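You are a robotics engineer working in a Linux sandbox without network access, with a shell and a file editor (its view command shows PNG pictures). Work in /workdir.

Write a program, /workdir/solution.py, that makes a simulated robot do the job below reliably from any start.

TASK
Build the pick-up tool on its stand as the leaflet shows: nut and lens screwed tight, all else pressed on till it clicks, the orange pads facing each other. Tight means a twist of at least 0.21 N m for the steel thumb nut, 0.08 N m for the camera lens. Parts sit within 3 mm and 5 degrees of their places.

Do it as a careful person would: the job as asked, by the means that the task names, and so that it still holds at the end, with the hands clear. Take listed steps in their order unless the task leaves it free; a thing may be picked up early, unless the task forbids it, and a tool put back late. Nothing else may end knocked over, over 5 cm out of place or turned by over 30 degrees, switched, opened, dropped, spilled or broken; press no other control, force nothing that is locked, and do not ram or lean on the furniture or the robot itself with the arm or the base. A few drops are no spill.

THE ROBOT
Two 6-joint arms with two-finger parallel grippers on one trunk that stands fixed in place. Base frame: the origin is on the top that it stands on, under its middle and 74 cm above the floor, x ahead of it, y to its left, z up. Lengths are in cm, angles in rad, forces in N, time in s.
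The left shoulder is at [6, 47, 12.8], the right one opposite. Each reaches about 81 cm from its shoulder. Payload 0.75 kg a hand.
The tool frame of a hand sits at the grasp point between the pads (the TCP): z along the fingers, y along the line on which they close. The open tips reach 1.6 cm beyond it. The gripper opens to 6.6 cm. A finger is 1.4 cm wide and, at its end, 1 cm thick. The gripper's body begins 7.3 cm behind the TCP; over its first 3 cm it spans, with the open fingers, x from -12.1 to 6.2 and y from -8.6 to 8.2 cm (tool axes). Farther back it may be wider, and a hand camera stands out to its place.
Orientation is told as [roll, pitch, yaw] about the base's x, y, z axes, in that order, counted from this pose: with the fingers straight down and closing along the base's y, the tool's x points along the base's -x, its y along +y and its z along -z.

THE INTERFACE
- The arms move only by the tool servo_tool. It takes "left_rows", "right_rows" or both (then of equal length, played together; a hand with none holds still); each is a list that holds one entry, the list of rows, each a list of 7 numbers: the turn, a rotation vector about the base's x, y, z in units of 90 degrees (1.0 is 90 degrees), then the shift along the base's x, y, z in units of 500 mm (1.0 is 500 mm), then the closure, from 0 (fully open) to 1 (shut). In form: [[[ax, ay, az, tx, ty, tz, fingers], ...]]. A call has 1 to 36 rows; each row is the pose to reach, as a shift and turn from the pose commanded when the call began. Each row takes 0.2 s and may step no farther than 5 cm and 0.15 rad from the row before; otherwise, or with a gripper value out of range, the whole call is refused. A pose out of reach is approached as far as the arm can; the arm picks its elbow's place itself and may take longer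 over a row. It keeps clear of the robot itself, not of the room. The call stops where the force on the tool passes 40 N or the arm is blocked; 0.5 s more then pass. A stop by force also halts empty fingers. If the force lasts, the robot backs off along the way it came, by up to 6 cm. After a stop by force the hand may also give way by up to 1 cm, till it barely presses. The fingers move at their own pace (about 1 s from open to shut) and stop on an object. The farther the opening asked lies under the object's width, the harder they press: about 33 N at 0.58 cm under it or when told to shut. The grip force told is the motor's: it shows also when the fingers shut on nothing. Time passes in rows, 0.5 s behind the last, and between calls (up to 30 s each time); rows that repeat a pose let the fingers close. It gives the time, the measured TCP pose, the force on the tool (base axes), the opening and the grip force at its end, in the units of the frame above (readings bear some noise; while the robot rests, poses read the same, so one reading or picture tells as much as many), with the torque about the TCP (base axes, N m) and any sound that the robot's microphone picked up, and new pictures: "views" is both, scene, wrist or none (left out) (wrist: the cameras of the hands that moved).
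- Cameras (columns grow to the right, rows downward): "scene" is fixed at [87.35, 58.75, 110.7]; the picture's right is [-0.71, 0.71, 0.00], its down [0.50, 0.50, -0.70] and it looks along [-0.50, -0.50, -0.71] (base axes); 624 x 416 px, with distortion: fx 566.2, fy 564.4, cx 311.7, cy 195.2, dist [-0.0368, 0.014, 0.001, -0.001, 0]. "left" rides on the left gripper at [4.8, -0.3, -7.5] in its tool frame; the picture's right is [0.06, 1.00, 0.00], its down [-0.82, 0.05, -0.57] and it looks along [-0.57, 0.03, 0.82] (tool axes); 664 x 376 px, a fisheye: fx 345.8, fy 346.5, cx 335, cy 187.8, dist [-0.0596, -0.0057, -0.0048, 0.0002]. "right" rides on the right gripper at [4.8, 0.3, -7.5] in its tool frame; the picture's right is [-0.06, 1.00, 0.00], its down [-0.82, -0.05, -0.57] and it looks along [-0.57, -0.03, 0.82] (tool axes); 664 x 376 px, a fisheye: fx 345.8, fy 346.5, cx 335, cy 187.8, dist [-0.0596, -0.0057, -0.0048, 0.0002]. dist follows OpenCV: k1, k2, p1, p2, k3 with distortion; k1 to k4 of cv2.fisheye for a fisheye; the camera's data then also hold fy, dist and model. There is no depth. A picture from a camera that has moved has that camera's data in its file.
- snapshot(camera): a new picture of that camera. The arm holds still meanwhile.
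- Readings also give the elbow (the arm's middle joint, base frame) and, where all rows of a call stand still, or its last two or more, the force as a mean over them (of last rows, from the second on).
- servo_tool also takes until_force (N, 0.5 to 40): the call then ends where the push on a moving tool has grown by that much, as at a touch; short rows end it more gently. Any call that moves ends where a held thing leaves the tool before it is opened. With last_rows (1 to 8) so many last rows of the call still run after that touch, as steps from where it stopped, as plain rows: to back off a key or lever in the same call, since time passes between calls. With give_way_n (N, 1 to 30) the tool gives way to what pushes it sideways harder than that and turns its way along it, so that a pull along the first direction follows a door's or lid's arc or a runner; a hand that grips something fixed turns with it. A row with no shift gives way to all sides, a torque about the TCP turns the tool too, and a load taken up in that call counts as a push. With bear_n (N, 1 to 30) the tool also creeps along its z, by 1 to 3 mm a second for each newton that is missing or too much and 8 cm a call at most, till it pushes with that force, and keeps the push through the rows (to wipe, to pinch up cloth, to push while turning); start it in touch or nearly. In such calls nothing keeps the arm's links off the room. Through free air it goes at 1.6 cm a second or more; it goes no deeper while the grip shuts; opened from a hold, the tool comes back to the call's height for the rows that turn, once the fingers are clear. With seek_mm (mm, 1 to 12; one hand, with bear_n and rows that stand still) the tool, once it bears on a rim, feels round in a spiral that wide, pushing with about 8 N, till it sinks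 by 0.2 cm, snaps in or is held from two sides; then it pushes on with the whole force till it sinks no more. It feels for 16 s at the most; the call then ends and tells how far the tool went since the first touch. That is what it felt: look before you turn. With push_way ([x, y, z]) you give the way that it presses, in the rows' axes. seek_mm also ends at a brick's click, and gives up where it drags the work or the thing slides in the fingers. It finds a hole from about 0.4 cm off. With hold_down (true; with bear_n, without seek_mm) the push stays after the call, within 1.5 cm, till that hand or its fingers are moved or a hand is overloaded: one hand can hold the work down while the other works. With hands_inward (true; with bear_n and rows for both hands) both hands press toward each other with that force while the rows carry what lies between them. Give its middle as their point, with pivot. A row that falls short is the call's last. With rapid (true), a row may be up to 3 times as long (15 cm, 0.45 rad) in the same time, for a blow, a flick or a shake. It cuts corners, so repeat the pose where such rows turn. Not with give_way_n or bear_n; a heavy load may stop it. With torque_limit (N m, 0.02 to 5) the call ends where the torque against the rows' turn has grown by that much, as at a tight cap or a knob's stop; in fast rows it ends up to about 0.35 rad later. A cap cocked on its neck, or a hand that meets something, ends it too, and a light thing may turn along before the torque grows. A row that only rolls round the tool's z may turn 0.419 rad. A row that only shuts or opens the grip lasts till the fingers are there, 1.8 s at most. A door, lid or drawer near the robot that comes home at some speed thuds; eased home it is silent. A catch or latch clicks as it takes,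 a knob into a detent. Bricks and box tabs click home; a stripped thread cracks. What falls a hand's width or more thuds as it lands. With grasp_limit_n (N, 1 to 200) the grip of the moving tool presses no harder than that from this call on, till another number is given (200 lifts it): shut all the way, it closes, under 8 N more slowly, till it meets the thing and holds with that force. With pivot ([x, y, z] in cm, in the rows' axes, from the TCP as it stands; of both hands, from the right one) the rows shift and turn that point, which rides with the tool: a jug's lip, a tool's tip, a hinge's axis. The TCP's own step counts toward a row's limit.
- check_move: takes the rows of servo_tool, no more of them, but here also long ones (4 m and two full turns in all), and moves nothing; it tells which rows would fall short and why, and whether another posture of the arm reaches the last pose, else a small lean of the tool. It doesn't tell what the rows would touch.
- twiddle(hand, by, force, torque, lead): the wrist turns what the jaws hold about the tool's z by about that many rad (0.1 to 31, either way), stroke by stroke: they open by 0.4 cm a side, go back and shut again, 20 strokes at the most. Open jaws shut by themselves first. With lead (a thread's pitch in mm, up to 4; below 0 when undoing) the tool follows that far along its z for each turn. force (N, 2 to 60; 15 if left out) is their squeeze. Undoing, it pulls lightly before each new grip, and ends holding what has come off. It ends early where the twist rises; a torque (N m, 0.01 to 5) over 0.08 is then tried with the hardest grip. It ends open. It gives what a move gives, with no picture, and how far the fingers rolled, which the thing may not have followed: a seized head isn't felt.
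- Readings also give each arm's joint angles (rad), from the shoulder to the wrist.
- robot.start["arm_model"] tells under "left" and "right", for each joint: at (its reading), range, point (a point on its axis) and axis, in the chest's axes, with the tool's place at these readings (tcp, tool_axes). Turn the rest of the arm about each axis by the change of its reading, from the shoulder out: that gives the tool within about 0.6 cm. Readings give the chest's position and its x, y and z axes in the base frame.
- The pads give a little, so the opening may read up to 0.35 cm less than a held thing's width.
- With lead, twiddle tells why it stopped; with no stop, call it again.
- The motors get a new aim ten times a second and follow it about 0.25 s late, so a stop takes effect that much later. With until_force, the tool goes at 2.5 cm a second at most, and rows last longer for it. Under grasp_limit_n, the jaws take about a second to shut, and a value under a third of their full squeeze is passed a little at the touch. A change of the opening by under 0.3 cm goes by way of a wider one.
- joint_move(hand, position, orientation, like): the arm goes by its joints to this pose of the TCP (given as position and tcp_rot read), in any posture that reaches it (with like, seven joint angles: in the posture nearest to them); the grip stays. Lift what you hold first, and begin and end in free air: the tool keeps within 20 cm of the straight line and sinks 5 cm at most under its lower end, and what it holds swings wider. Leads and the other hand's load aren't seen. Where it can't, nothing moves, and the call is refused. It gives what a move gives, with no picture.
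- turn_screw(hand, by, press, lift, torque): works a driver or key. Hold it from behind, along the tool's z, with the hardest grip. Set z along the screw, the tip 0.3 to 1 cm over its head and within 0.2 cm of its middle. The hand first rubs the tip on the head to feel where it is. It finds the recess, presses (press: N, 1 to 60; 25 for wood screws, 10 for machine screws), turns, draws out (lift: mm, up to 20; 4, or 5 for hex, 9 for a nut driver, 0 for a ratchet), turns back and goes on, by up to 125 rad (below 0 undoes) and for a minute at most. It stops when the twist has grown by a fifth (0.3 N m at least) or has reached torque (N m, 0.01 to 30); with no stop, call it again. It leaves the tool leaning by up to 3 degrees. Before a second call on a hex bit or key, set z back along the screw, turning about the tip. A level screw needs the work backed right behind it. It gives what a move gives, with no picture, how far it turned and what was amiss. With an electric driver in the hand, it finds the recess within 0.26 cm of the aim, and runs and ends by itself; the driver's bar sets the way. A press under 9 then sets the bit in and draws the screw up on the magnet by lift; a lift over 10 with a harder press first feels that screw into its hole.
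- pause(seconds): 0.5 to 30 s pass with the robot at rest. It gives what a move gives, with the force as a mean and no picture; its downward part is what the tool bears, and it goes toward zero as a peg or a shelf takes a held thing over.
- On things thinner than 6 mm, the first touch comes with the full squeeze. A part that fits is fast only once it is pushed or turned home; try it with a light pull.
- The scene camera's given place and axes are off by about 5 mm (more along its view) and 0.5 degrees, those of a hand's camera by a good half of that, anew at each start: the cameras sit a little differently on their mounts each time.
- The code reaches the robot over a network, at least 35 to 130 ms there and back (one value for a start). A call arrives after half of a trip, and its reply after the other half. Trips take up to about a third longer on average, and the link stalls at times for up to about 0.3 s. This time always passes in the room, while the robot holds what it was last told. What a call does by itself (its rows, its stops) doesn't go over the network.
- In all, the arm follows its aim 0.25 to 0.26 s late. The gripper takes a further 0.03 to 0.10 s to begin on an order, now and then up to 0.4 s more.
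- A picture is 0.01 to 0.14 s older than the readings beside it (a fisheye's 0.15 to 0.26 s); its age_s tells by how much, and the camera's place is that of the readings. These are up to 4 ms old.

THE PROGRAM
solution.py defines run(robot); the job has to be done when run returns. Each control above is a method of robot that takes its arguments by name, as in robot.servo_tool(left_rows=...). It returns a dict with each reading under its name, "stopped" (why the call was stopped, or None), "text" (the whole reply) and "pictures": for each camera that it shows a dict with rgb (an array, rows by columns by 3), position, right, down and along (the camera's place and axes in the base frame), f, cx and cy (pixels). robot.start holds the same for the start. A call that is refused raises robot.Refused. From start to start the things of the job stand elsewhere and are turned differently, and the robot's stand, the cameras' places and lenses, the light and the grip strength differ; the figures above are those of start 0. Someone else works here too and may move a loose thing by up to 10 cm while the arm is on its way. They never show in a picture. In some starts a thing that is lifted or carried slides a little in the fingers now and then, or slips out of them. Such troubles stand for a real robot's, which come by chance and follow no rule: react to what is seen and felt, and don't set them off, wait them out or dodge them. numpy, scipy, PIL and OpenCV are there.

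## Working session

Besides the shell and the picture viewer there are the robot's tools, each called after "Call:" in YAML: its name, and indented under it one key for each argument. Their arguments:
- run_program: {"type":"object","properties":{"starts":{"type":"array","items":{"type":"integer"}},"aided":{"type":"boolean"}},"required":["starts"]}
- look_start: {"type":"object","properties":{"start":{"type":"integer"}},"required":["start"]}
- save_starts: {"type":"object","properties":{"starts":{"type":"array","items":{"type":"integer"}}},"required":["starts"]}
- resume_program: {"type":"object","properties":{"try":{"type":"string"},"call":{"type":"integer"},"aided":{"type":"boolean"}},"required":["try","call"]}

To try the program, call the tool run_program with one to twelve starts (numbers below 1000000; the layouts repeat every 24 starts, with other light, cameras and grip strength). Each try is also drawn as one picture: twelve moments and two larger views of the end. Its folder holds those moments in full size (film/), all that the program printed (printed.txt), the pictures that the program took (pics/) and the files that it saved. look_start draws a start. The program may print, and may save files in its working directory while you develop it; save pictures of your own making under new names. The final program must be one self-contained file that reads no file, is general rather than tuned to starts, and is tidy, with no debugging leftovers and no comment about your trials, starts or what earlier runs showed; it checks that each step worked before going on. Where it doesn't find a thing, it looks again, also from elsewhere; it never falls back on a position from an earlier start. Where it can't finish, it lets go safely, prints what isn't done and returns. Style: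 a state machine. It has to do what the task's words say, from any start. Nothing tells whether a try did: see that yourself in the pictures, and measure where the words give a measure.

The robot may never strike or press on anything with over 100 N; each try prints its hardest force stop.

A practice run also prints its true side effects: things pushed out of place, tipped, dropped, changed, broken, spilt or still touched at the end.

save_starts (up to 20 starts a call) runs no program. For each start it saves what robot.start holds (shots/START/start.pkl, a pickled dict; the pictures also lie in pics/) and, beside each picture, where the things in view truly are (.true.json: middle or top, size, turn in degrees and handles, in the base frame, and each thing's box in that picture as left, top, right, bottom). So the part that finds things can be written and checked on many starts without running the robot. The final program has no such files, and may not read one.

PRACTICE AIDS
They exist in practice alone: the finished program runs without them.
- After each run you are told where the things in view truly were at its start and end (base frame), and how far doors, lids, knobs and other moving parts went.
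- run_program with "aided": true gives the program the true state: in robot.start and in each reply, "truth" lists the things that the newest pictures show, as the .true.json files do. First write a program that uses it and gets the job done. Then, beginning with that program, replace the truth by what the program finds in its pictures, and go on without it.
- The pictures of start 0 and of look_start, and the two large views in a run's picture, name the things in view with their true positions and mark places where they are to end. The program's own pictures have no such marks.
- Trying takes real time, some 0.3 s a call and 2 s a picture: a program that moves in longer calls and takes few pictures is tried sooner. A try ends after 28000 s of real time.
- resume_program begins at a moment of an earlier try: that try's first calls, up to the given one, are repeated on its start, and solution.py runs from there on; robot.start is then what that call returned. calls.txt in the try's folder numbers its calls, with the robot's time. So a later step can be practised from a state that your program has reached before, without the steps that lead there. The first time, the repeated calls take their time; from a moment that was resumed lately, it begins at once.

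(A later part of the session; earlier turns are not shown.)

Call:
run_program:
  starts: [97,102,99,103,104,105,100,96]
  aided: true

```text
start 97: the program ran to its end; ended at 1325 s after 927 calls; force stops 6, the hardest at 40 N; side effects: none; picture: runs/046_start97/film.png
truly, at the start (base frame, cm): adapter plate middle [8.8, 24.7, 1.2], turned 53.0 degrees; steel thumb nut middle [38.9, 17.3, 1.0], turned 53.0 degrees; red air coupling middle [32.8, -28.6, 1.3], turned 6.0 degrees; blue air coupling middle [35.9, -23.0, 1.3], turned -66.0 degrees; black camera middle [23.3, 21.0, 2.5], turned -14.0 degrees; camera lens middle [23.6, -7.0, 1.8], turned -105.0 degrees; ring light middle [31.8, 16.3, 0.8], turned -81.0 degrees; white diffuser middle [19.4, -21.4, 0.6], turned -179.0 degrees; gripper body middle [2.2, -18.4, 2.0], turned 135.0 degrees; vacuum block middle [26.4, -52.9, 3.1], turned 68.0 degrees; gripper finger middle [23.6, -34.1, 2.2], turned 68.0 degrees; suction cup middle [27.1, -24.3, 1.0], turned -48.0 degrees; gripper finger middle [9.6, -20.8, 2.2], turned 43.0 degrees; suction cup middle [31.0, -16.7, 1.0], turned 68.0 degrees; leaflet middle [51.6, -9.2, 13.3], turned -94.0 degrees; finger rest middle [14.2, -31.0, 0.7], turned -90.0 degrees
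truly, at the end (base frame, cm): adapter plate middle [12.8, -6.0, 5.5], turned -90.0 degrees; steel thumb nut middle [12.7, -6.0, 7.6], turned 14.0 degrees; red air coupling middle [32.8, -28.6, 1.3], turned 6.0 degrees; blue air coupling middle [35.9, -23.0, 1.3], turned -66.0 degrees; black camera middle [12.7, 0.6, 7.6], turned 90.0 degrees; camera lens middle [12.7, 0.6, 11.3], turned -105.0 degrees; ring light middle [31.8, 16.3, 0.8], turned -81.0 degrees; white diffuser middle [19.4, -21.4, 0.6], turned -179.0 degrees; gripper body middle [2.2, -18.4, 2.0], turned 135.0 degrees; vacuum block middle [26.4, -52.9, 3.1], turned 68.0 degrees; gripper finger middle [23.6, -34.1, 2.2], turned 68.0 degrees; suction cup middle [27.1, -24.3, 1.0], turned -48.0 degrees; gripper finger middle [9.6, -20.8, 2.2], turned 43.0 degrees; suction cup middle [31.0, -16.7, 1.0], turned 68.0 degrees; finger rest middle [14.2, -31.0, 0.7], turned -90.0 degrees; leaflet middle [51.6, -9.2, 13.3], turned -94.0 degrees
[927 1325s] The tool is built.
[927 1325s] END real 1914

start 102: the program ran to its end; ended at 1211 s after 887 calls; force stops 8, the hardest at 41 N; side effects: none; picture: runs/046_start102/film.png
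truly, at the start (base frame, cm): adapter plate middle [12.8, 29.0, 1.2], turned -33.0 degrees; steel thumb nut middle [34.7, -10.1, 1.0], turned 41.0 degrees; red air coupling middle [24.8, 2.3, 1.3], turned -74.0 degrees; blue air coupling middle [37.0, -23.4, 1.3], turned 81.0 degrees; black camera middle [12.6, 15.3, 2.5], turned -117.0 degrees; camera lens middle [25.1, 10.0, 1.8], turned 123.0 degrees; ring light middle [35.8, 11.2, 0.8], turned 115.0 degrees; white diffuser middle [40.4, 34.5, 0.6], turned -8.0 degrees; gripper body middle [3.3, -16.3, 2.0], turned -44.0 degrees; vacuum block middle [25.7, -6.5, 3.1], turned 96.0 degrees; gripper finger middle [16.2, -13.6, 2.2], turned 88.0 degrees; suction cup middle [10.2, -35.1, 1.0], turned 176.0 degrees; gripper finger middle [20.0, -42.7, 2.2], turned -91.0 degrees; suction cup middle [25.5, -29.4, 1.0], turned 163.0 degrees; leaflet middle [51.5, 4.6, 13.3], turned -90.0 degrees; finger rest middle [14.2, -26.0, 0.7], turned -90.0 degrees
truly, at the end (base frame, cm): adapter plate middle [12.8, -1.0, 5.5], turned -90.0 degrees; steel thumb nut middle [12.7, -1.0, 7.6], turned 73.0 degrees; red air coupling middle [24.8, 2.3, 1.3], turned -74.0 degrees; blue air coupling middle [37.0, -23.4, 1.3], turned 81.0 degrees; black camera middle [12.7, 5.6, 7.6], turned 0.0 degrees; camera lens middle [12.7, 5.6, 11.3], turned 97.0 degrees; ring light middle [35.8, 11.2, 0.8], turned 115.0 degrees; white diffuser middle [40.4, 34.5, 0.6], turned -8.0 degrees; gripper body middle [3.3, -16.3, 2.0], turned -44.0 degrees; vacuum block middle [25.7, -6.5, 3.1], turned 96.0 degrees; gripper finger middle [16.2, -13.6, 2.2], turned 88.0 degrees; suction cup middle [10.2, -35.1, 1.0], turned 176.0 degrees; gripper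 finger middle [20.0, -42.7, 2.2], turned -91.0 degrees; suction cup middle [25.5, -29.4, 1.0], turned 163.0 degrees; finger rest middle [14.2, -26.0, 0.7], turned -90.0 degrees; leaflet middle [51.5, 4.6, 13.3], turned -90.0 degrees
[887 1212s] The tool is built.
[887 1212s] END real 1727

start 99: the program ran to its end; ended at 1341 s after 943 calls; force stops 4, the hardest at 40 N; side effects: none; picture: runs/046_start99/film.png
truly, at the start (base frame, cm): adapter plate middle [6.2, 23.6, 1.2], turned 68.0 degrees; steel thumb nut middle [20.3, -0.4, 1.0], turned -3.0 degrees; red air coupling middle [34.3, 5.3, 1.3], turned -73.0 degrees; blue air coupling middle [19.4, 9.7, 1.3], turned -164.0 degrees; black camera middle [43.3, 18.3, 2.5], turned 78.0 degrees; camera lens middle [26.9, -3.4, 1.8], turned -145.0 degrees; ring light middle [23.7, 21.7, 0.8], turned -25.0 degrees; white diffuser middle [24.0, 35.8, 0.6], turned -18.0 degrees; gripper body middle [19.7, -41.9, 2.0], turned -137.0 degrees; vacuum block middle [25.0, 4.4, 3.1], turned 162.0 degrees; gripper finger middle [13.6, -36.5, 0.6], turned 17.0 degrees; suction cup middle [23.0, -17.5, 1.0], turned 101.0 degrees; gripper finger middle [32.8, -5.7, 2.2], turned -134.0 degrees; suction cup middle [9.6, -22.6, 1.0], turned 159.0 degrees; finger rest middle [14.7, -28.7, 0.7], turned -86.0 degrees
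truly, at the end (base frame, cm): adapter plate middle [12.7, -6.1, 5.5], turned -90.0 degrees; steel thumb nut middle [12.7, -6.0, 7.6], turned -18.0 degrees; red air coupling middle [34.3, 5.3, 1.3], turned -73.0 degrees; blue air coupling middle [19.4, 9.7, 1.3], turned -164.0 degrees; black camera middle [12.7, 0.5, 7.6], turned 1.0 degrees; camera lens middle [12.7, 0.5, 11.3], turned -104.0 degrees; ring light middle [23.7, 21.7, 0.8], turned -25.0 degrees; white diffuser middle [24.0, 35.8, 0.6], turned -18.0 degrees; gripper body middle [19.7, -41.9, 2.0], turned -137.0 degrees; vacuum block middle [25.0, 4.4, 3.1], turned 162.0 degrees; gripper finger middle [13.6, -36.5, 0.6], turned 17.0 degrees; suction cup middle [23.0, -17.5, 1.0], turned 101.0 degrees; gripper finger middle [32.8, -5.7, 2.2], turned -134.0 degrees; suction cup middle [9.6, -22.6, 1.0], turned 159.0 degrees; finger rest middle [14.7, -28.7, 0.7], turned -86.0 degrees; leaflet middle [50.3, -7.6, 13.3], turned -93.0 degrees
[943 1341s] The tool is built.
[943 1341s] END real 2001

start 103: the program ran to its end; ended at 1336 s after 934 calls; force stops 5, the hardest at 40 N; side effects: none; picture: runs/046_start103/film.png
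truly, at the start (base frame, cm): adapter plate middle [5.8, 18.6, 1.2], turned -74.0 degrees; steel thumb nut middle [29.0, -3.4, 1.0], turned 24.0 degrees; red air coupling middle [34.5, -11.6, 1.3], turned 107.0 degrees; blue air coupling middle [7.9, -35.0, 1.3], turned 56.0 degrees; black camera middle [17.8, 22.7, 2.5], turned 120.0 degrees; camera lens middle [29.5, 29.4, 1.8], turned -58.0 degrees; ring light middle [32.1, 20.8, 0.8], turned 113.0 degrees; white diffuser middle [22.5, 8.9, 0.6], turned -116.0 degrees; gripper body middle [36.7, -35.0, 2.0], turned -120.0 degrees; vacuum block middle [27.5, -13.2, 3.1], turned 117.0 degrees; gripper finger middle [24.5, -5.2, 2.2], turned -140.0 degrees; suction cup middle [0.1, -11.7, 1.0], turned -93.0 degrees; gripper finger middle [38.3, -27.6, 2.2], turned -127.0 degrees; suction cup middle [28.7, -24.1, 1.0], turned -44.0 degrees; leaflet middle [51.9, -11.3, 13.3], turned -90.0 degrees; finger rest middle [14.2, -31.0, 0.7], turned -90.0 degrees
truly, at the end (base frame, cm): adapter plate middle [12.8, -6.0, 5.5], turned -90.0 degrees; steel thumb nut middle [12.7, -6.0, 7.6], turned -21.0 degrees; red air coupling middle [34.5, -11.6, 1.3], turned 107.0 degrees; blue air coupling middle [7.9, -35.0, 1.3], turned 56.0 degrees; black camera middle [12.7, 0.6, 7.6], turned -180.0 degrees; camera lens middle [12.7, 0.6, 11.3], turned -90.0 degrees; ring light middle [32.1, 20.8, 0.8], turned 113.0 degrees; white diffuser middle [22.5, 8.9, 0.6], turned -116.0 degrees; gripper body middle [36.7, -35.0, 2.0], turned -120.0 degrees; vacuum block middle [27.5, -13.2, 3.1], turned 117.0 degrees; gripper finger middle [24.5, -5.2, 2.2], turned -140.0 degrees; suction cup middle [0.1, -11.7, 1.0], turned -93.0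 degrees; gripper finger middle [38.3, -27.6, 2.2], turned -127.0 degrees; suction cup middle [28.7, -24.1, 1.0], turned -44.0 degrees; finger rest middle [14.2, -31.0, 0.7], turned -90.0 degrees; leaflet middle [51.9, -11.3, 13.3], turned -90.0 degrees
[934 1336s] The tool is built.
[934 1336s] END real 1953

start 104: the program ran to its end; ended at 1296 s after 920 calls; force stops 6, the hardest at 40 N; side effects: none; picture: runs/046_start104/film.png
truly, at the start (base frame, cm): adapter plate middle [5.3, 22.7, 1.2], turned -89.0 degrees; steel thumb nut middle [22.4, 26.2, 1.0], turned -25.0 degrees; red air coupling middle [36.9, -20.9, 1.3], turned 45.0 degrees; blue air coupling middle [18.2, -19.6, 1.3], turned -91.0 degrees; black camera middle [24.8, 4.8, 2.5], turned 176.0 degrees; camera lens middle [25.0, -5.8, 1.8], turned -71.0 degrees; ring light middle [20.6, 15.3, 0.8], turned -97.0 degrees; white diffuser middle [33.0, 27.2, 0.6], turned 137.0 degrees; gripper body middle [-1.2, -18.8, 2.0], turned 155.0 degrees; vacuum block middle [35.9, -1.3, 3.1], turned -48.0 degrees; gripper finger middle [32.6, -32.3, 2.2], turned -179.0 degrees; suction cup middle [30.6, -3.9, 1.0], turned -81.0 degrees; gripper finger middle [28.7, -24.1, 0.7], turned 92.0 degrees; suction cup middle [33.0, -12.0, 1.0], turned -48.0 degrees; leaflet middle [52.5, 0.9, 13.3], turned -88.0 degrees; finger rest middle [22.3, -28.6, 0.7], turned -108.0 degrees
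truly, at the end (base frame, cm): adapter plate middle [12.8, -6.1, 5.5], turned -89.0 degrees; steel thumb nut middle [12.7, -6.0, 7.6], turned 40.0 degrees; red air coupling middle [36.9, -20.9, 1.3], turned 45.0 degrees; blue air coupling middle [18.2, -19.6, 1.3], turned -91.0 degrees; black camera middle [12.7, 0.5, 7.6], turned -179.0 degrees; camera lens middle [12.7, 0.5, 11.3], turned -48.0 degrees; ring light middle [20.6, 15.3, 0.8], turned -97.0 degrees; white diffuser middle [33.0, 27.2, 0.6], turned 137.0 degrees; gripper body middle [-1.2, -18.8, 2.0], turned 155.0 degrees; vacuum block middle [35.9, -1.3, 3.1], turned -48.0 degrees; gripper finger middle [32.6, -32.3, 2.2], turned -179.0 degrees; suction cup middle [30.6, -3.9, 1.0], turned -81.0 degrees; gripper finger middle [28.7, -24.1, 0.7], turned 92.0 degrees; suction cup middle [33.0, -12.0, 1.0], turned -48.0 degrees; finger rest middle [22.3, -28.6, 0.7], turned -108.0 degrees
[89 177s] Trouble: the plate does not go in.
[107 196s] Trouble: the plate does not go in.
[920 1296s] The tool is built.
[920 1296s] END real 1875

start 105: the program ran to its end; ended at 776 s after 467 calls; force stops 1, the hardest at 47 N; side effects: none; picture: runs/046_start105/film.png
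truly, at the start (base frame, cm): adapter plate middle [4.8, 24.6, 1.2], turned -94.0 degrees; steel thumb nut middle [30.1, 0.1, 1.0], turned -54.0 degrees; red air coupling middle [11.3, -22.2, 1.3], turned -84.0 degrees; blue air coupling middle [34.1, -5.2, 1.3], turned 2.0 degrees; black camera middle [22.1, 32.2, 2.5], turned -96.0 degrees; camera lens middle [18.0, 23.8, 1.8], turned 103.0 degrees; ring light middle [33.6, 18.6, 0.8], turned 42.0 degrees; white diffuser middle [22.0, 4.8, 0.6], turned 103.0 degrees; gripper body middle [30.4, -13.5, 2.0], turned 149.0 degrees; vacuum block middle [31.1, -27.5, 3.1], turned -63.0 degrees; gripper finger middle [7.6, -22.3, 2.2], turned -41.0 degrees; suction cup middle [23.1, -9.6, 1.0], turned -59.0 degrees; gripper finger middle [18.6, -22.4, 2.2], turned -86.0 degrees; suction cup middle [7.6, -36.2, 1.0], turned -94.0 degrees; leaflet middle [50.8, -6.5, 13.3], turned -85.0 degrees; finger rest middle [14.2, -31.0, 0.7], turned -90.0 degrees
truly, at the end (base frame, cm): adapter plate middle [12.8, -6.1, 5.5], turned -90.0 degrees; steel thumb nut middle [12.7, -6.0, 7.6], turned 132.0 degrees; red air coupling middle [11.3, -22.2, 1.3], turned -84.0 degrees; blue air coupling middle [34.1, -5.2, 1.3], turned 2.0 degrees; black camera middle [22.1, 32.2, 2.5], turned -96.0 degrees; camera lens middle [18.0, 23.8, 1.8], turned 103.0 degrees; ring light middle [33.6, 18.6, 0.8], turned 42.0 degrees; white diffuser middle [22.0, 4.8, 0.6], turned 103.0 degrees; gripper body middle [30.4, -13.5, 2.0], turned 149.0 degrees; vacuum block middle [31.1, -27.5, 3.1], turned -63.0 degrees; gripper finger middle [7.6, -22.3, 2.2], turned -41.0 degrees; suction cup middle [23.1, -9.6, 1.0], turned -59.0 degrees;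 gripper finger middle [18.6, -22.4, 2.2], turned -86.0 degrees; suction cup middle [7.6, -36.2, 1.0], turned -94.0 degrees; finger rest middle [14.2, -31.0, 0.7], turned -90.0 degrees; leaflet middle [50.0, -12.3, 13.3], turned -75.0 degrees
[247 424s] Trouble: the nut does not sit in its place.
[254 428s] Trouble: the nut is not where it was.
[306 518s] Trouble: the right arm stopped on its way.
[465 771s] Not found: nut
[467 776s] Not mounted: nut, camera, lens
[467 776s] END real 1186

start 100: the program ran to its end; ended at 1299 s after 926 calls; force stops 7, the hardest at 40 N; side effects: none; picture: runs/046_start100/film.png
truly, at the start (base frame, cm): adapter plate middle [6.1, 30.1, 1.2], turned -84.0 degrees; steel thumb nut middle [9.1, 9.0, 1.0], turned 170.0 degrees; red air coupling middle [33.6, 6.4, 1.3], turned -66.0 degrees; blue air coupling middle [4.8, 10.0, 1.3], turned 150.0 degrees; black camera middle [20.1, 30.1, 2.5], turned -83.0 degrees; camera lens middle [24.3, -3.7, 1.8], turned -122.0 degrees; ring light middle [27.6, 19.8, 0.8], turned 68.0 degrees; white diffuser middle [34.6, -14.6, 0.6], turned 7.0 degrees; gripper body middle [26.4, -17.2, 2.0], turned 67.0 degrees; vacuum block middle [22.8, 6.1, 3.1], turned 129.0 degrees; gripper finger middle [4.2, -32.0, 2.2], turned 63.0 degrees; suction cup middle [26.2, -33.1, 1.0], turned 150.0 degrees; gripper finger middle [20.4, -41.6, 2.2], turned 149.0 degrees; suction cup middle [8.0, -21.1, 1.0], turned 150.0 degrees; leaflet middle [51.5, -11.3, 13.3], turned -87.0 degrees; finger rest middle [14.2, -31.0, 0.7], turned -90.0 degrees
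truly, at the end (base frame, cm): adapter plate middle [12.7, -6.1, 5.5], turned -90.0 degrees; steel thumb nut middle [12.7, -6.0, 7.6], turned 66.0 degrees; red air coupling middle [33.6, 6.4, 1.3], turned -66.0 degrees; blue air coupling middle [4.8, 10.0, 1.3], turned 150.0 degrees; black camera middle [12.7, 0.5, 7.6], turned 90.0 degrees; camera lens middle [12.7, 0.5, 11.3], turned -117.0 degrees; ring light middle [27.6, 19.8, 0.8], turned 68.0 degrees; white diffuser middle [34.6, -14.6, 0.6], turned 7.0 degrees; gripper body middle [26.4, -17.2, 2.0], turned 67.0 degrees; vacuum block middle [22.8, 6.1, 3.1], turned 129.0 degrees; gripper finger middle [4.2, -32.0, 2.2], turned 63.0 degrees; suction cup middle [26.2, -33.1, 1.0], turned 150.0 degrees; gripper finger middle [20.4, -41.6, 2.2], turned 149.0 degrees; suction cup middle [8.0, -21.1, 1.0], turned 150.0 degrees; finger rest middle [14.2, -31.0, 0.7], turned -90.0 degrees; leaflet middle [51.5, -11.3, 13.3], turned -87.0 degrees
[77 147s] Trouble: the plate does not go in.
[926 1299s] The tool is built.
[926 1299s] END real 1909

start 96: the program ran to its end; ended at 1208 s after 824 calls; force stops 5, the hardest at 41 N; side effects: none; picture: runs/046_start96/film.png
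truly, at the start (base frame, cm): adapter plate middle [30.9, -27.9, 1.2], turned 90.0 degrees; steel thumb nut middle [14.1, -26.6, 1.0], turned 6.0 degrees; red air coupling middle [-3.2, 17.2, 1.3], turned -99.0 degrees; blue air coupling middle [36.2, 1.8, 1.3], turned 97.0 degrees; black camera middle [9.1, -5.8, 2.5], turned -27.0 degrees; camera lens middle [21.7, -17.2, 1.8], turned 10.0 degrees; ring light middle [5.6, -30.5, 0.8], turned -20.0 degrees; white diffuser middle [12.5, 7.7, 0.6], turned -93.0 degrees; gripper body middle [5.9, 21.1, 2.0], turned 51.0 degrees; vacuum block middle [21.9, 16.2, 3.1], turned -149.0 degrees; gripper finger middle [36.6, -2.0, 2.2], turned -12.0 degrees; suction cup middle [9.9, 29.3, 1.0], turned 104.0 degrees; gripper finger middle [13.4, -0.3, 2.2], turned 26.0 degrees; suction cup middle [33.1, 13.3, 1.0], turned -17.0 degrees; finger rest middle [20.8, 26.0, 0.7], turned 90.0 degrees
truly, at the end (base frame, cm): adapter plate middle [22.4, 1.1, 5.5], turned 90.0 degrees; steel thumb nut middle [22.3, 1.0, 7.6], turned 11.0 degrees; red air coupling middle [-3.2, 17.2, 1.3], turned -99.0 degrees; blue air coupling middle [36.2, 1.8, 1.3], turned 97.0 degrees; black camera middle [22.4, -5.5, 7.6], turned 180.0 degrees; camera lens middle [22.4, -5.5, 11.3], turned 119.0 degrees; ring light middle [5.6, -30.5, 0.8], turned -20.0 degrees; white diffuser middle [12.5, 7.7, 0.6], turned -93.0 degrees; gripper body middle [5.9, 21.1, 2.0], turned 51.0 degrees; vacuum block middle [21.9, 16.2, 3.1], turned -149.0 degrees; gripper finger middle [36.6, -2.0, 2.2], turned -12.0 degrees; suction cup middle [9.9, 29.3, 1.0], turned 104.0 degrees; gripper finger middle [13.4, -0.3, 2.2], turned 26.0 degrees; suction cup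 middle [33.1, 13.3, 1.0], turned -17.0 degrees; finger rest middle [20.8, 26.0, 0.7], turned 90.0 degrees
[824 1208s] The tool is built.
[824 1208s] END real 1731
```

```bash
cd /workdir; for s in 97 102 99 103 104 100 96; do echo START $s; grep -E "TEST|RES |Not mended" runs/046_start$s/log.txt | cut -c1-200 | sed 's/ \+/ /g'; done
```

```text
START 97
[396 630s] TEST press 15 rise pop: sink True press True end True lag[ 2. 2. 2. 1. -20. -2.] F[-2.2, 14.0, 7.3]
[423 661s] RES via lens False lag[1. 8. 5. 0. 3. 3.] F[-0.5, -1.2, 4.0]
[438 682s] RES corners True True lag[ 7. 18. 4. -18. -13. 15.] F[-0.1, 4.9, 6.6]
[463 713s] TEST press 15 glide pop: sink False press True end True lag[ 1. 24. 1. -2. -0. 2.] F[-1.3, -1.0, 10.3]
[489 743s] RES via lens False lag[ 4. 20. 9. -1. -3. -1.] F[0.0, -1.8, 10.6]
[502 761s] RES corners True True lag[ 11. 11. 5. -16. -19. 14.] F[-1.0, 3.4, 6.1]
[531 799s] TEST press 33 rise pop: sink False press True end True lag[-1. 22. 3. -3. -2. 4.] F[-1.0, 10.5, 5.4]
[557 828s] RES via lens False lag[ 5. 17. 8. 4. -8. -1.] F[-2.7, 12.3, 4.5]
[571 847s] RES corners True True lag[ 7. 13. 7. -18. -9. 6.] F[0.2, 3.5, 8.1]
[583 870s] RES grip True True
[598 886s] TEST drag 0 pop True at 0 moved [0. 0. 0.] lag[ 0. 21. 4. -6. -1. 7.] F[-1.2, 8.2, 7.1]
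[626 919s] RES via lens False lag[-4. 17. 1. -2. -6. -1.] F[1.1, -1.7, 10.7]
[639 938s] RES corners True True lag[ 7. 12. 5. -22. -10. 18.] F[0.9, -0.4, 7.6]
[651 959s] RES grip True True
[663 974s] TEST side 1 pop True at 7 [0.8, 3.5, 3.5, 4.3, 4.3, 4.5, 7.6] lag[ 4. 8. -2. 2. 1. 5.] F[-1.6, 8.0, -0.9]
[692 1008s] RES via lens False lag[-1. 27. 3. 1. -8. 4.] F[-2.3, 12.4, 9.3]
[704 1025s] RES corners True True lag[ 3. 9. 5. -18. -13. 4.] F[1.2, -1.8, 9.1]
[716 1048s] RES grip True True
[738 1074s] TEST press 15 rise pop: sink False press True end True lag[-4. 19. 3. -6. -3. 1.] F[0.6, 1.4, 9.0]
[764 1103s] RES via lens False lag[ 2. 21. 3. -1. -2. 1.] F[-2.4, 11.3, 6.5]
[777 1122s] RES corners True True lag[ 12. 11. 8. -17. -9. 22.] F[-1.1, -1.0, 7.7]
[802 1154s] TEST press 15 glide pop: sink False press True end True lag[-0. 21. 3. -5. -2. 4.] F[-0.4, 5.1, 8.0]
[827 1183s] RES via lens False lag[ 0. 19. -1. -0. 1. -2.] F[-1.1, 6.6, 4.1]
[839 1200s] RES corners True True lag[ 7. 9. 6. -17. -13. 9.] F[-0.3, 3.3, 4.2]
[851 1222s] RES grip True True
[873 1246s] TEST drag 0 pop True at 7 moved [ 0.2 -0.3 -0.1] lag[ 7. 22. 1. 11. 1. 1.] F[-0.8, -0.1, 9.6]
[900 1278s] RES via lens False lag[ 4. 17. 0. 2. 0. -2.] F[-0.2, 2.1, 7.2]
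[913 1296s] RES corners True True lag[ 5. 11. 8. -16. -6. 13.] F[-1.4, 8.7, 3.7]
[925 1320s] RES grip True True
START 102
[405 620s] TEST press 15 rise pop: sink True press True end True lag[-12. 14. 30. 19. -28. -8.] F[-0.7, 8.3, 12.4]
[431 648s] RES via lens False lag[ -6. 12. 19. 10. -16. -6.] F[0.6, -4.5, 12.9]
[444 667s] RES corners True True lag[ 13. 15. 5. -16. -12. 13.] F[-1.4, 2.7, 8.0]
[468 696s] TEST press 15 glide pop: sink False press True end True lag[ 6. 18. 6. -2. -3. -0.] F[-1.7, 3.8, 8.0]
[494 725s] RES via lens False lag[ 1. 28. 9. -1. -5. 3.] F[-1.2, 5.9, 12.6]
[507 744s] RES corners True True lag[ 13. 12. 3. -12. -7. 20.] F[-1.7, 9.2, 4.2]
[537 781s] TEST press 33 rise pop: sink True press True end True lag[ 2. 23. 11. -2. -4. 5.] F[-1.4, 6.1, 11.2]
[562 808s] RES via lens False lag[ 3. 22. 4. 3. -5. -3.] F[-2.6, 9.5, 7.3]
[575 826s] RES corners True True lag[ 6. 13. 5. -18. -15. 14.] F[-0.1, 3.7, 8.1]
[593 849s] TEST drag 0 pop True at 1 moved [ 0.2 -0.3 -0.1] lag[ 4. 22. 6. 4. -9. 4.] F[-1.3, 3.6, 12.6]
[622 882s] RES via lens False lag[ 6. 22. 4. 1. 2. 6.] F[-0.8, 2.3, 10.2]
[635 900s] RES corners True True lag[ 9. 12. 5. -19. -24. 17.] F[-1.9, 9.7, 7.5]
[650 920s] TEST side 1 pop True at 8 [2.0, 2.2, 3.8, 4.0, 5.6, 5.7, 5.7, 8.4] lag[ 4. 5. 1. 4. 0. -1.] F[-0.7, 1.9, 0.7]
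[680 955s] RES via lens False lag[ 1. 26. 8. -1. -2. 3.] F[-1.0, 7.0, 10.1]
[693 973s] RES corners True True lag[ 6. 12. 6. -16. -7. 15.] F[-1.2, 7.4, 4.3]
[718 1004s] TEST press 15 rise pop: sink False press True end True lag[ 2. 18. 9. 1. -6. 1.] F[-1.8, 3.8, 11.2]
[743 1031s] RES via lens False lag[ 4. 18. 6. 2. -5. -1.] F[-2.9, 9.4, 7.1]
[757 1050s] RES corners True True lag[ 9. 13. 8. -17. -14. 17.] F[-1.1, -2.0, 11.4]
[782 1081s] TEST press 15 glide pop: sink False press True end True lag[ 0. 21. 7. 0. -7. -1.] F[-0.5, 3.8, 10.9]
[809 1111s] RES via lens False lag[ 2. 20. 14. 0. -9. 1.] F[-2.5, 7.3, 9.3]
[822 1128s] RES corners True True lag[ 11. 11. 7. -20. -13. 11.] F[-0.1, 1.7, 7.6]
[841 1152s] TEST drag 0 pop True at 2 moved [ 0. -0.1 -0.1] lag[ 4. 20. 6. 3. -7. 10.] F[-2.2, 5.8, 8.7]
[870 1186s] RES via lens False lag[ 1. 21. 4. 1. 3. 3.] F[-1.5, 1.6, 8.9]
[883 1203s] RES corners True True lag[ 12. 11. 4. -25. -8. 21.] F[0.2, 1.7, 12.5]
START 99
[450 736s] TEST press 15 rise pop: sink False press False end True lag[ 2. 6. 10. 5. -27. -2.] F[-1.1, 5.8, 9.9]
[476 764s] RES via lens False lag[ 1. 5. 15. 6. -21. -4.] F[0.0, 0.0, 10.0]
[490 783s] RES corners True True lag[ 4. 4. -0. 5. -15. 7.] F[-2.1, 9.3, 1.4]
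[515 813s] TEST press 15 glide pop: sink True press True end True lag[ 1. 5. 16. 8. -30. -3.] F[-1.9, 10.8, 5.8]
[543 844s] RES via lens False lag[-4. 15. 15. 2. -9. -1.] F[0.0, -5.9, 13.5]
[555 860s] RES corners True True lag[ 4. 11. 1. -14. -15. 7.] F[-0.7, 5.0, 5.8]
[567 881s] RES grip True True
[594 912s] TEST press 33 rise pop: sink True press True end True lag[ 0. 18. 4. -0. -9. 1.] F[-0.7, 10.2, 5.8]
[619 939s] RES via lens False lag[ 4. 21. -2. 6. -5. 1.] F[-2.6, 10.6, 5.8]
[632 957s] RES corners True True lag[ 12. 11. 4. -19. -5. 12.] F[-1.9, 8.6, 2.6]
[651 981s] TEST drag 0 pop True at 3 moved [ 0.5 -0.3 -0.3] lag[ 5. 16. 6. 8. -7. -0.] F[-1.0, 3.1, 8.1]
[680 1014s] RES via lens False lag[ 3. 20. 4. 1. 3. -2.] F[-1.6, 5.0, 6.7]
[693 1031s] RES corners True True lag[ 7. 13. 2. -17. -10. 11.] F[0.0, 6.5, 6.1]
[707 1051s] TEST side 1 pop True at 7 [1.0, 2.2, 4.8, 4.9, 5.4, 5.7, 7.9] lag[ 5. 9. -5. 5. 8. 1.] F[-1.3, 8.4, -0.4]
[736 1084s] RES via lens False lag[ 2. 23. 6. -1. -1. 1.] F[-1.5, 6.3, 8.3]
[750 1103s] RES corners True True lag[ 9. 14. 6. -18. -7. 12.] F[-0.3, 0.7, 8.6]
[776 1136s] TEST press 15 rise pop: sink False press True end True lag[-1. 18. 14. -3. -4. -1.] F[-1.1, 8.2, 6.8]
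[801 1163s] RES via lens False lag[ 3. 16. 6. 2. 2. 1.] F[-1.3, 7.1, 3.2]
[814 1180s] RES corners True True lag[ 5. 13. 2. -18. -8. 16.] F[-0.2, 2.6, 9.2]
[838 1210s] TEST press 15 glide pop: sink False press True end True lag[-0. 18. 3. -2. -5. -1.] F[-1.7, 10.2, 3.9]
[865 1240s] RES via lens False lag[ 1. 19. 6. -1. 3. -1.] F[-1.3, 4.2, 5.6]
[879 1260s] RES corners True True lag[ 12. 14. 6. -24. -5. 16.] F[-1.1, 8.1, 2.9]
[897 1282s] TEST drag 270 pop True at 3 moved [ 0.1 -1.3 0.1] lag[ -1. 13. 4. 0. -13. -4.] F[-1.0, 2.6, 8.1]
[926 1315s] RES via lens False lag[ 3. 22. -1. 2. -1. -5.] F[-0.6, 9.6, 4.7]
[939 1332s] RES corners True True lag[ 13. 13. 2. -24. -21. 17.] F[-1.2, 9.4, 5.2]
START 103
[449 695s] TEST press 15 rise pop: sink False press True end True lag[ -6. 13. 18. 19. -25. -4.] F[-1.1, 11.1, 6.3]
[474 724s] RES via lens False lag[ -2. 15. 10. 5. -11. -4.] F[1.7, -6.6, 12.9]
[487 744s] RES corners True True lag[ 8. 11. 3. -24. -16. 14.] F[-0.6, 9.8, 4.7]
[511 775s] TEST press 15 glide pop: sink False press True end True lag[-1. 16. 4. -5. -4. 2.] F[0.6, 0.8, 9.9]
[537 806s] RES via lens False lag[ 2. 22. 4. -2. -9. 2.] F[-1.7, 12.1, 7.2]
[551 826s] RES corners True True lag[ 7. 18. 2. -23. -13. 18.] F[-1.1, 10.0, 5.4]
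[563 849s] RES grip True True
[591 883s] TEST press 33 rise pop: sink True press True end True lag[-2. 21. 0. -1. 0. 3.] F[-0.2, -3.8, 10.1]
[617 914s] RES via lens False lag[-4. 26. -3. -1. -3. 4.] F[-1.1, 5.7, 9.5]
[631 933s] RES corners True True lag[ 2. 18. 2. -19. -8. 11.] F[-0.4, 6.4, 6.0]
[648 956s] TEST drag 180 pop True at 0 moved [0. 0. 0.] lag[ 1. 18. 8. -2. -3. 0.] F[-0.5, 6.5, 6.2]
[675 990s] RES via lens False lag[ 1. 22. 2. 1. -6. 1.] F[-1.6, 7.8, 9.4]
[688 1009s] RES corners True True lag[ 5. 9. 6. -17. -23. 10.] F[-0.8, 12.7, 4.4]
[700 1028s] TEST side 1 pop True at 5 [2.1, 4.0, 3.9, 5.0, 7.2] lag[ 3. 7. -3. -1. 2. 5.] F[-1.1, 8.8, -1.8]
[728 1062s] RES via lens False lag[ 3. 23. 2. -3. -1. -1.] F[-1.3, 10.4, 6.0]
[741 1081s] RES corners True True lag[ 11. 11. 7. -18. -14. 20.] F[-1.0, 6.3, 5.2]
[765 1114s] TEST press 15 rise pop: sink False press True end True lag[-1. 12. 14. -3. -9. 4.] F[-1.0, 11.0, 5.1]
[792 1145s] RES via lens False lag[ 2. 20. 11. -2. -1. -2.] F[-1.7, 8.1, 5.4]
[804 1163s] RES corners True True lag[ 9. 6. 12. -19. -29. 11.] F[-1.4, 7.7, 4.4]
[829 1195s] TEST press 15 glide pop: sink False press True end True lag[ 1. 23. 7. -3. -4. -1.] F[-0.5, 8.6, 9.8]
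[855 1227s] RES via lens False lag[ 0. 20. 5. -0. -6. -2.] F[-1.5, 11.2, 6.0]
[869 1247s] RES corners True True lag[ 10. 16. 4. -15. -9. 16.] F[-1.0, -1.8, 7.6]
[889 1273s] TEST drag 0 pop True at 4 moved [ 0.2 -0.7 -0.1] lag[ 2. 13. 8. 5. -9. 2.] F[-0.7, 0.7, 7.1]
[917 1307s] RES via lens False lag[ 0. 19. 5. -0. -7. 1.] F[-0.6, 9.0, 5.8]
[930 1326s] RES corners True True lag[ 10. 8. 9. -20. -20. 14.] F[-1.8, 9.0, 5.5]
START 104
[436 677s] TEST press 15 rise pop: sink False press True end True lag[ -8. 14. 22. 26. -20. -5.] F[-1.2, 7.5, 4.8]
[462 707s] RES via lens False lag[ 2. 19. 17. 8. -13. 0.] F[-1.5, -4.2, 14.5]
[475 725s] RES corners True True lag[ 5. 13. 2. -16. -16. 6.] F[-0.2, 3.4, 5.7]
[499 756s] TEST press 15 glide pop: sink True press True end True lag[ 3. 16. 5. -0. -1. -0.] F[0.2, 3.0, 6.8]
[524 786s] RES via lens False lag[ 1. 20. 3. -0. -4. 1.] F[-1.7, 6.3, 6.8]
[537 804s] RES corners True True lag[ 9. 8. 6. -20. -17. 14.] F[-0.2, 3.8, 6.9]
[565 840s] TEST press 33 rise pop: sink False press True end True lag[ 3. 19. -1. -0. -4. 2.] F[-2.2, 6.6, 4.7]
[589 868s] RES via lens False lag[-2. 18. 2. -1. -4. 2.] F[-0.3, 8.6, 3.3]
[603 887s] RES corners True True lag[ 9. 14. 3. -17. -26. 7.] F[-1.4, 11.5, 3.9]
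[625 914s] TEST drag 0 pop True at 6 moved [-0. -0.3 -0.2] lag[13. 18. 4. 7. -8. 6.] F[-1.6, -2.3, 10.0]
[654 949s] RES via lens False lag[ 2. 24. 2. -1. -5. 0.] F[-2.2, 12.7, 7.5]
[668 968s] RES corners True True lag[ 10. 10. 9. -17. -14. 12.] F[-2.2, 7.8, 2.6]
[683 990s] TEST side 1 pop True at 8 [1.2, 2.2, 3.0, 5.1, 5.3, 5.5, 5.6, 8.7] lag[ 2. 4. 5. 4. -3. -0.] F[-1.4, 9.6, -1.8]
[710 1022s] RES via lens False lag[ -2. 21. 5. 1. -10. 0.] F[-1.0, 5.0, 10.8]
[724 1041s] RES corners True True lag[ 9. 16. 4. -12. -5. 14.] F[-2.9, 6.4, 4.4]
[736 1063s] RES grip True True
[758 1089s] TEST press 15 rise pop: sink False press False end True lag[ 2. 15. 12. 2. -12. -1.] F[0.3, 6.1, 9.3]
[783 1117s] RES via lens False lag[-0. 15. 5. 5. 1. -1.] F[-0.6, -5.7, 10.7]
[796 1135s] RES corners True True lag[ 10. 14. 1. -19. -14. 12.] F[-1.8, 11.0, 5.4]
[820 1166s] TEST press 15 glide pop: sink True press True end True lag[ -0. 19. 1. 1. -11. 2.] F[-1.7, 9.1, 7.7]
[845 1195s] RES via lens False lag[ 0. 15. 7. 0. -16. -3.] F[-1.1, 10.4, 5.9]
[859 1214s] RES corners True True lag[ 11. 17. 1. -16. -16. 15.] F[-0.6, 8.4, 6.8]
[875 1235s] TEST drag 270 pop True at 0 moved [0. 0. 0.] lag[ 3. 18. 2. 2. -10. 2.] F[-2.2, 11.3, 6.0]
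[902 1268s] RES via lens False lag[ 4. 22. 1. 3. 2. -1.] F[-0.8, 9.2, 4.7]
[916 1287s] RES corners True True lag[ 9. 13. 3. -15. -14. 9.] F[0.1, 2.6, 6.8]
START 100
[445 699s] TEST press 15 rise pop: sink False press True end True lag[ -9. 7. 29. 23. -32. -8.] F[-1.3, 9.6, 6.7]
[470 727s] RES via lens False lag[ -1. 13. 18. 4. -15. -1.] F[0.7, -5.3, 13.3]
[484 746s] RES corners True True lag[ 8. 12. 6. -24. -18. 10.] F[0.1, 2.4, 8.0]
[508 776s] TEST press 15 glide pop: sink False press True end True lag[ 5. 19. 1. 3. -1. -0.] F[-0.4, 3.6, 9.1]
[533 804s] RES via lens False lag[ 1. 20. 2. 1. -9. 1.] F[-1.2, 11.7, 5.3]
[547 824s] RES corners True True lag[ 12. 11. 8. -19. -23. 7.] F[-0.5, 8.3, 7.9]
[576 860s] TEST press 33 rise pop: sink False press True end True lag[ 4. 24. 4. -0. -1. 0.] F[-1.3, 2.6, 10.3]
[600 887s] RES via lens False lag[ 5. 17. -4. 0. -5. 1.] F[-2.0, 6.5, 7.3]
[613 905s] RES corners True True lag[ 7. 10. 3. -18. -17. 14.] F[-1.5, 12.1, 2.7]
[629 926s] TEST drag 180 pop True at 1 moved [-0.1 1.5 -0.1] lag[ 3. 18. -1. -8. 4. 2.] F[-0.3, 2.9, 4.7]
[658 959s] RES via lens False lag[-0. 21. 1. -1. 1. -3.] F[-1.3, 8.2, 4.9]
[672 978s] RES corners True True lag[ 11. 10. 7. -19. -9. 14.] F[-1.5, 7.8, 2.5]
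[684 997s] TEST side 1 pop True at 5 [0.2, 1.2, 2.8, 3.8, 5.5] lag[ 5. 6. -1. 0. -0. 0.] F[-2.0, 6.8, -1.1]
[712 1030s] RES via lens False lag[ 3. 24. 4. 0. -0. -1.] F[-0.8, 3.7, 9.0]
[725 1048s] RES corners True True lag[ 12. 9. 5. -19. -23. 14.] F[-2.0, 12.4, 2.5]
[754 1084s] TEST press 15 rise pop: sink True press True end True lag[ 0. 26. 11. -3. 1. 4.] F[0.1, -0.3, 14.5]
[780 1113s] RES via lens False lag[-1. 20. 4. -2. 0. 3.] F[-0.8, 8.9, 4.8]
[794 1132s] RES corners True True lag[ 8. 15. 7. -17. -7. 7.] F[-0.9, 4.3, 3.5]
[819 1164s] TEST press 15 glide pop: sink False press True end True lag[-3. 19. 7. -3. -1. 1.] F[1.1, -1.0, 10.3]
[846 1194s] RES via lens False lag[ 5. 22. 6. 4. -5. -1.] F[-2.1, 8.7, 6.7]
[860 1213s] RES corners True True lag[ 11. 13. 4. -17. -7. 16.] F[-2.5, 10.4, 4.9]
[880 1238s] TEST drag 0 pop True at 2 moved [ 0.3 -0.2 -0.1] lag[ 5. 22. 4. 9. -1. -0.] F[-0.3, -0.3, 11.0]
[909 1272s] RES via lens False lag[ 1. 20. 3. -1. 1. -4.] F[-1.5, 8.9, 4.2]
[922 1290s] RES corners True True lag[ 12. 13. 4. -26. -10. 19.] F[-1.5, 5.8, 4.8]
START 96
[374 640s] TEST press 15 rise pop: sink False press False end False lag[ 1. 6. -3. 1. -5. 4.] F[-2.6, -6.8, 8.7]
[397 665s] TEST press 15 glide pop: sink False press True end True lag[-0. 4. -2. -1. -4. 1.] F[-2.4, -5.6, 9.1]
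[423 696s] RES via lens False lag[ 3. 3. -0. 3. 3. -1.] F[0.6, 0.9, 1.1]
[436 714s] RES corners True True lag[ 12. 12. 3. -25. -9. 15.] F[-0.3, -1.5, 6.8]
[467 754s] TEST press 33 rise pop: sink True press True end True lag[ 4. 27. 2. 2. -2. 3.] F[-0.3, -2.2, 10.8]
[494 784s] RES via lens False lag[-3. 24. 6. -1. 2. -5.] F[-3.4, -5.2, 7.4]
[508 804s] RES corners True True lag[ 12. 15. 4. -16. -18. 11.] F[-2.5, -6.9, 7.0]
[525 826s] TEST drag 90 pop True at 0 moved [0. 0. 0.] lag[ 6. 24. 1. 9. -5. -1.] F[-1.2, -6.3, 8.9]
[553 859s] RES via lens False lag[ 3. 21. 0. 2. -6. -1.] F[-2.2, -4.3, 10.1]
[567 878s] RES corners True True lag[ 9. 14. 4. -14. -5. 13.] F[-0.8, -5.5, 5.9]
[582 900s] TEST side 1 pop True at 8 [2.0, 2.7, 2.7, 4.1, 5.1, 5.3, 5.3, 7.7] lag[ 5. 8. -6. -0. 6. 5.] F[-1.6, -3.5, -0.4]
[612 934s] RES via lens False lag[ 2. 28. 2. 4. -1. -1.] F[-4.5, -9.4, 9.5]
[626 954s] RES corners True True lag[ 11. 14. 6. -16. -10. 10.] F[-1.6, -3.1, 7.9]
[651 986s] TEST press 15 rise pop: sink True press True end True lag[ 7. 20. 5. 5. -5. -5.] F[-1.5, -7.3, 6.8]
[677 1015s] RES via lens False lag[ 0. 20. 6. 2. -2. -2.] F[-2.1, -4.9, 8.2]
[691 1034s] RES corners True True lag[ 11. 14. 7. -19. -18. 11.] F[-0.6, -3.6, 8.7]
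[715 1066s] TEST press 15 glide pop: sink True press True end True lag[ 2. 20. -1. 0. -5. -1.] F[-5.6, -11.4, 5.5]
[740 1094s] RES via lens False lag[ 4. 18. 2. 3. -2. 3.] F[0.2, -3.6, 8.2]
[754 1114s] RES corners True True lag[ 5. 14. 7. -20. -14. 23.] F[-2.4, -3.6, 7.4]
[775 1140s] TEST drag 0 pop True at 4 moved [0.3 0.1 0.1] lag[ -1. 23. 0. -12. -3. 5.] F[-2.6, -3.8, 9.2]
[805 1175s] RES via lens False lag[-1. 22. 7. 2. 1. 0.] F[-2.8, -7.9, 7.4]
[819 1194s] RES corners True True lag[ 8. 14. 4. -16. -5. 13.] F[-1.3, -1.6, 6.7]
```

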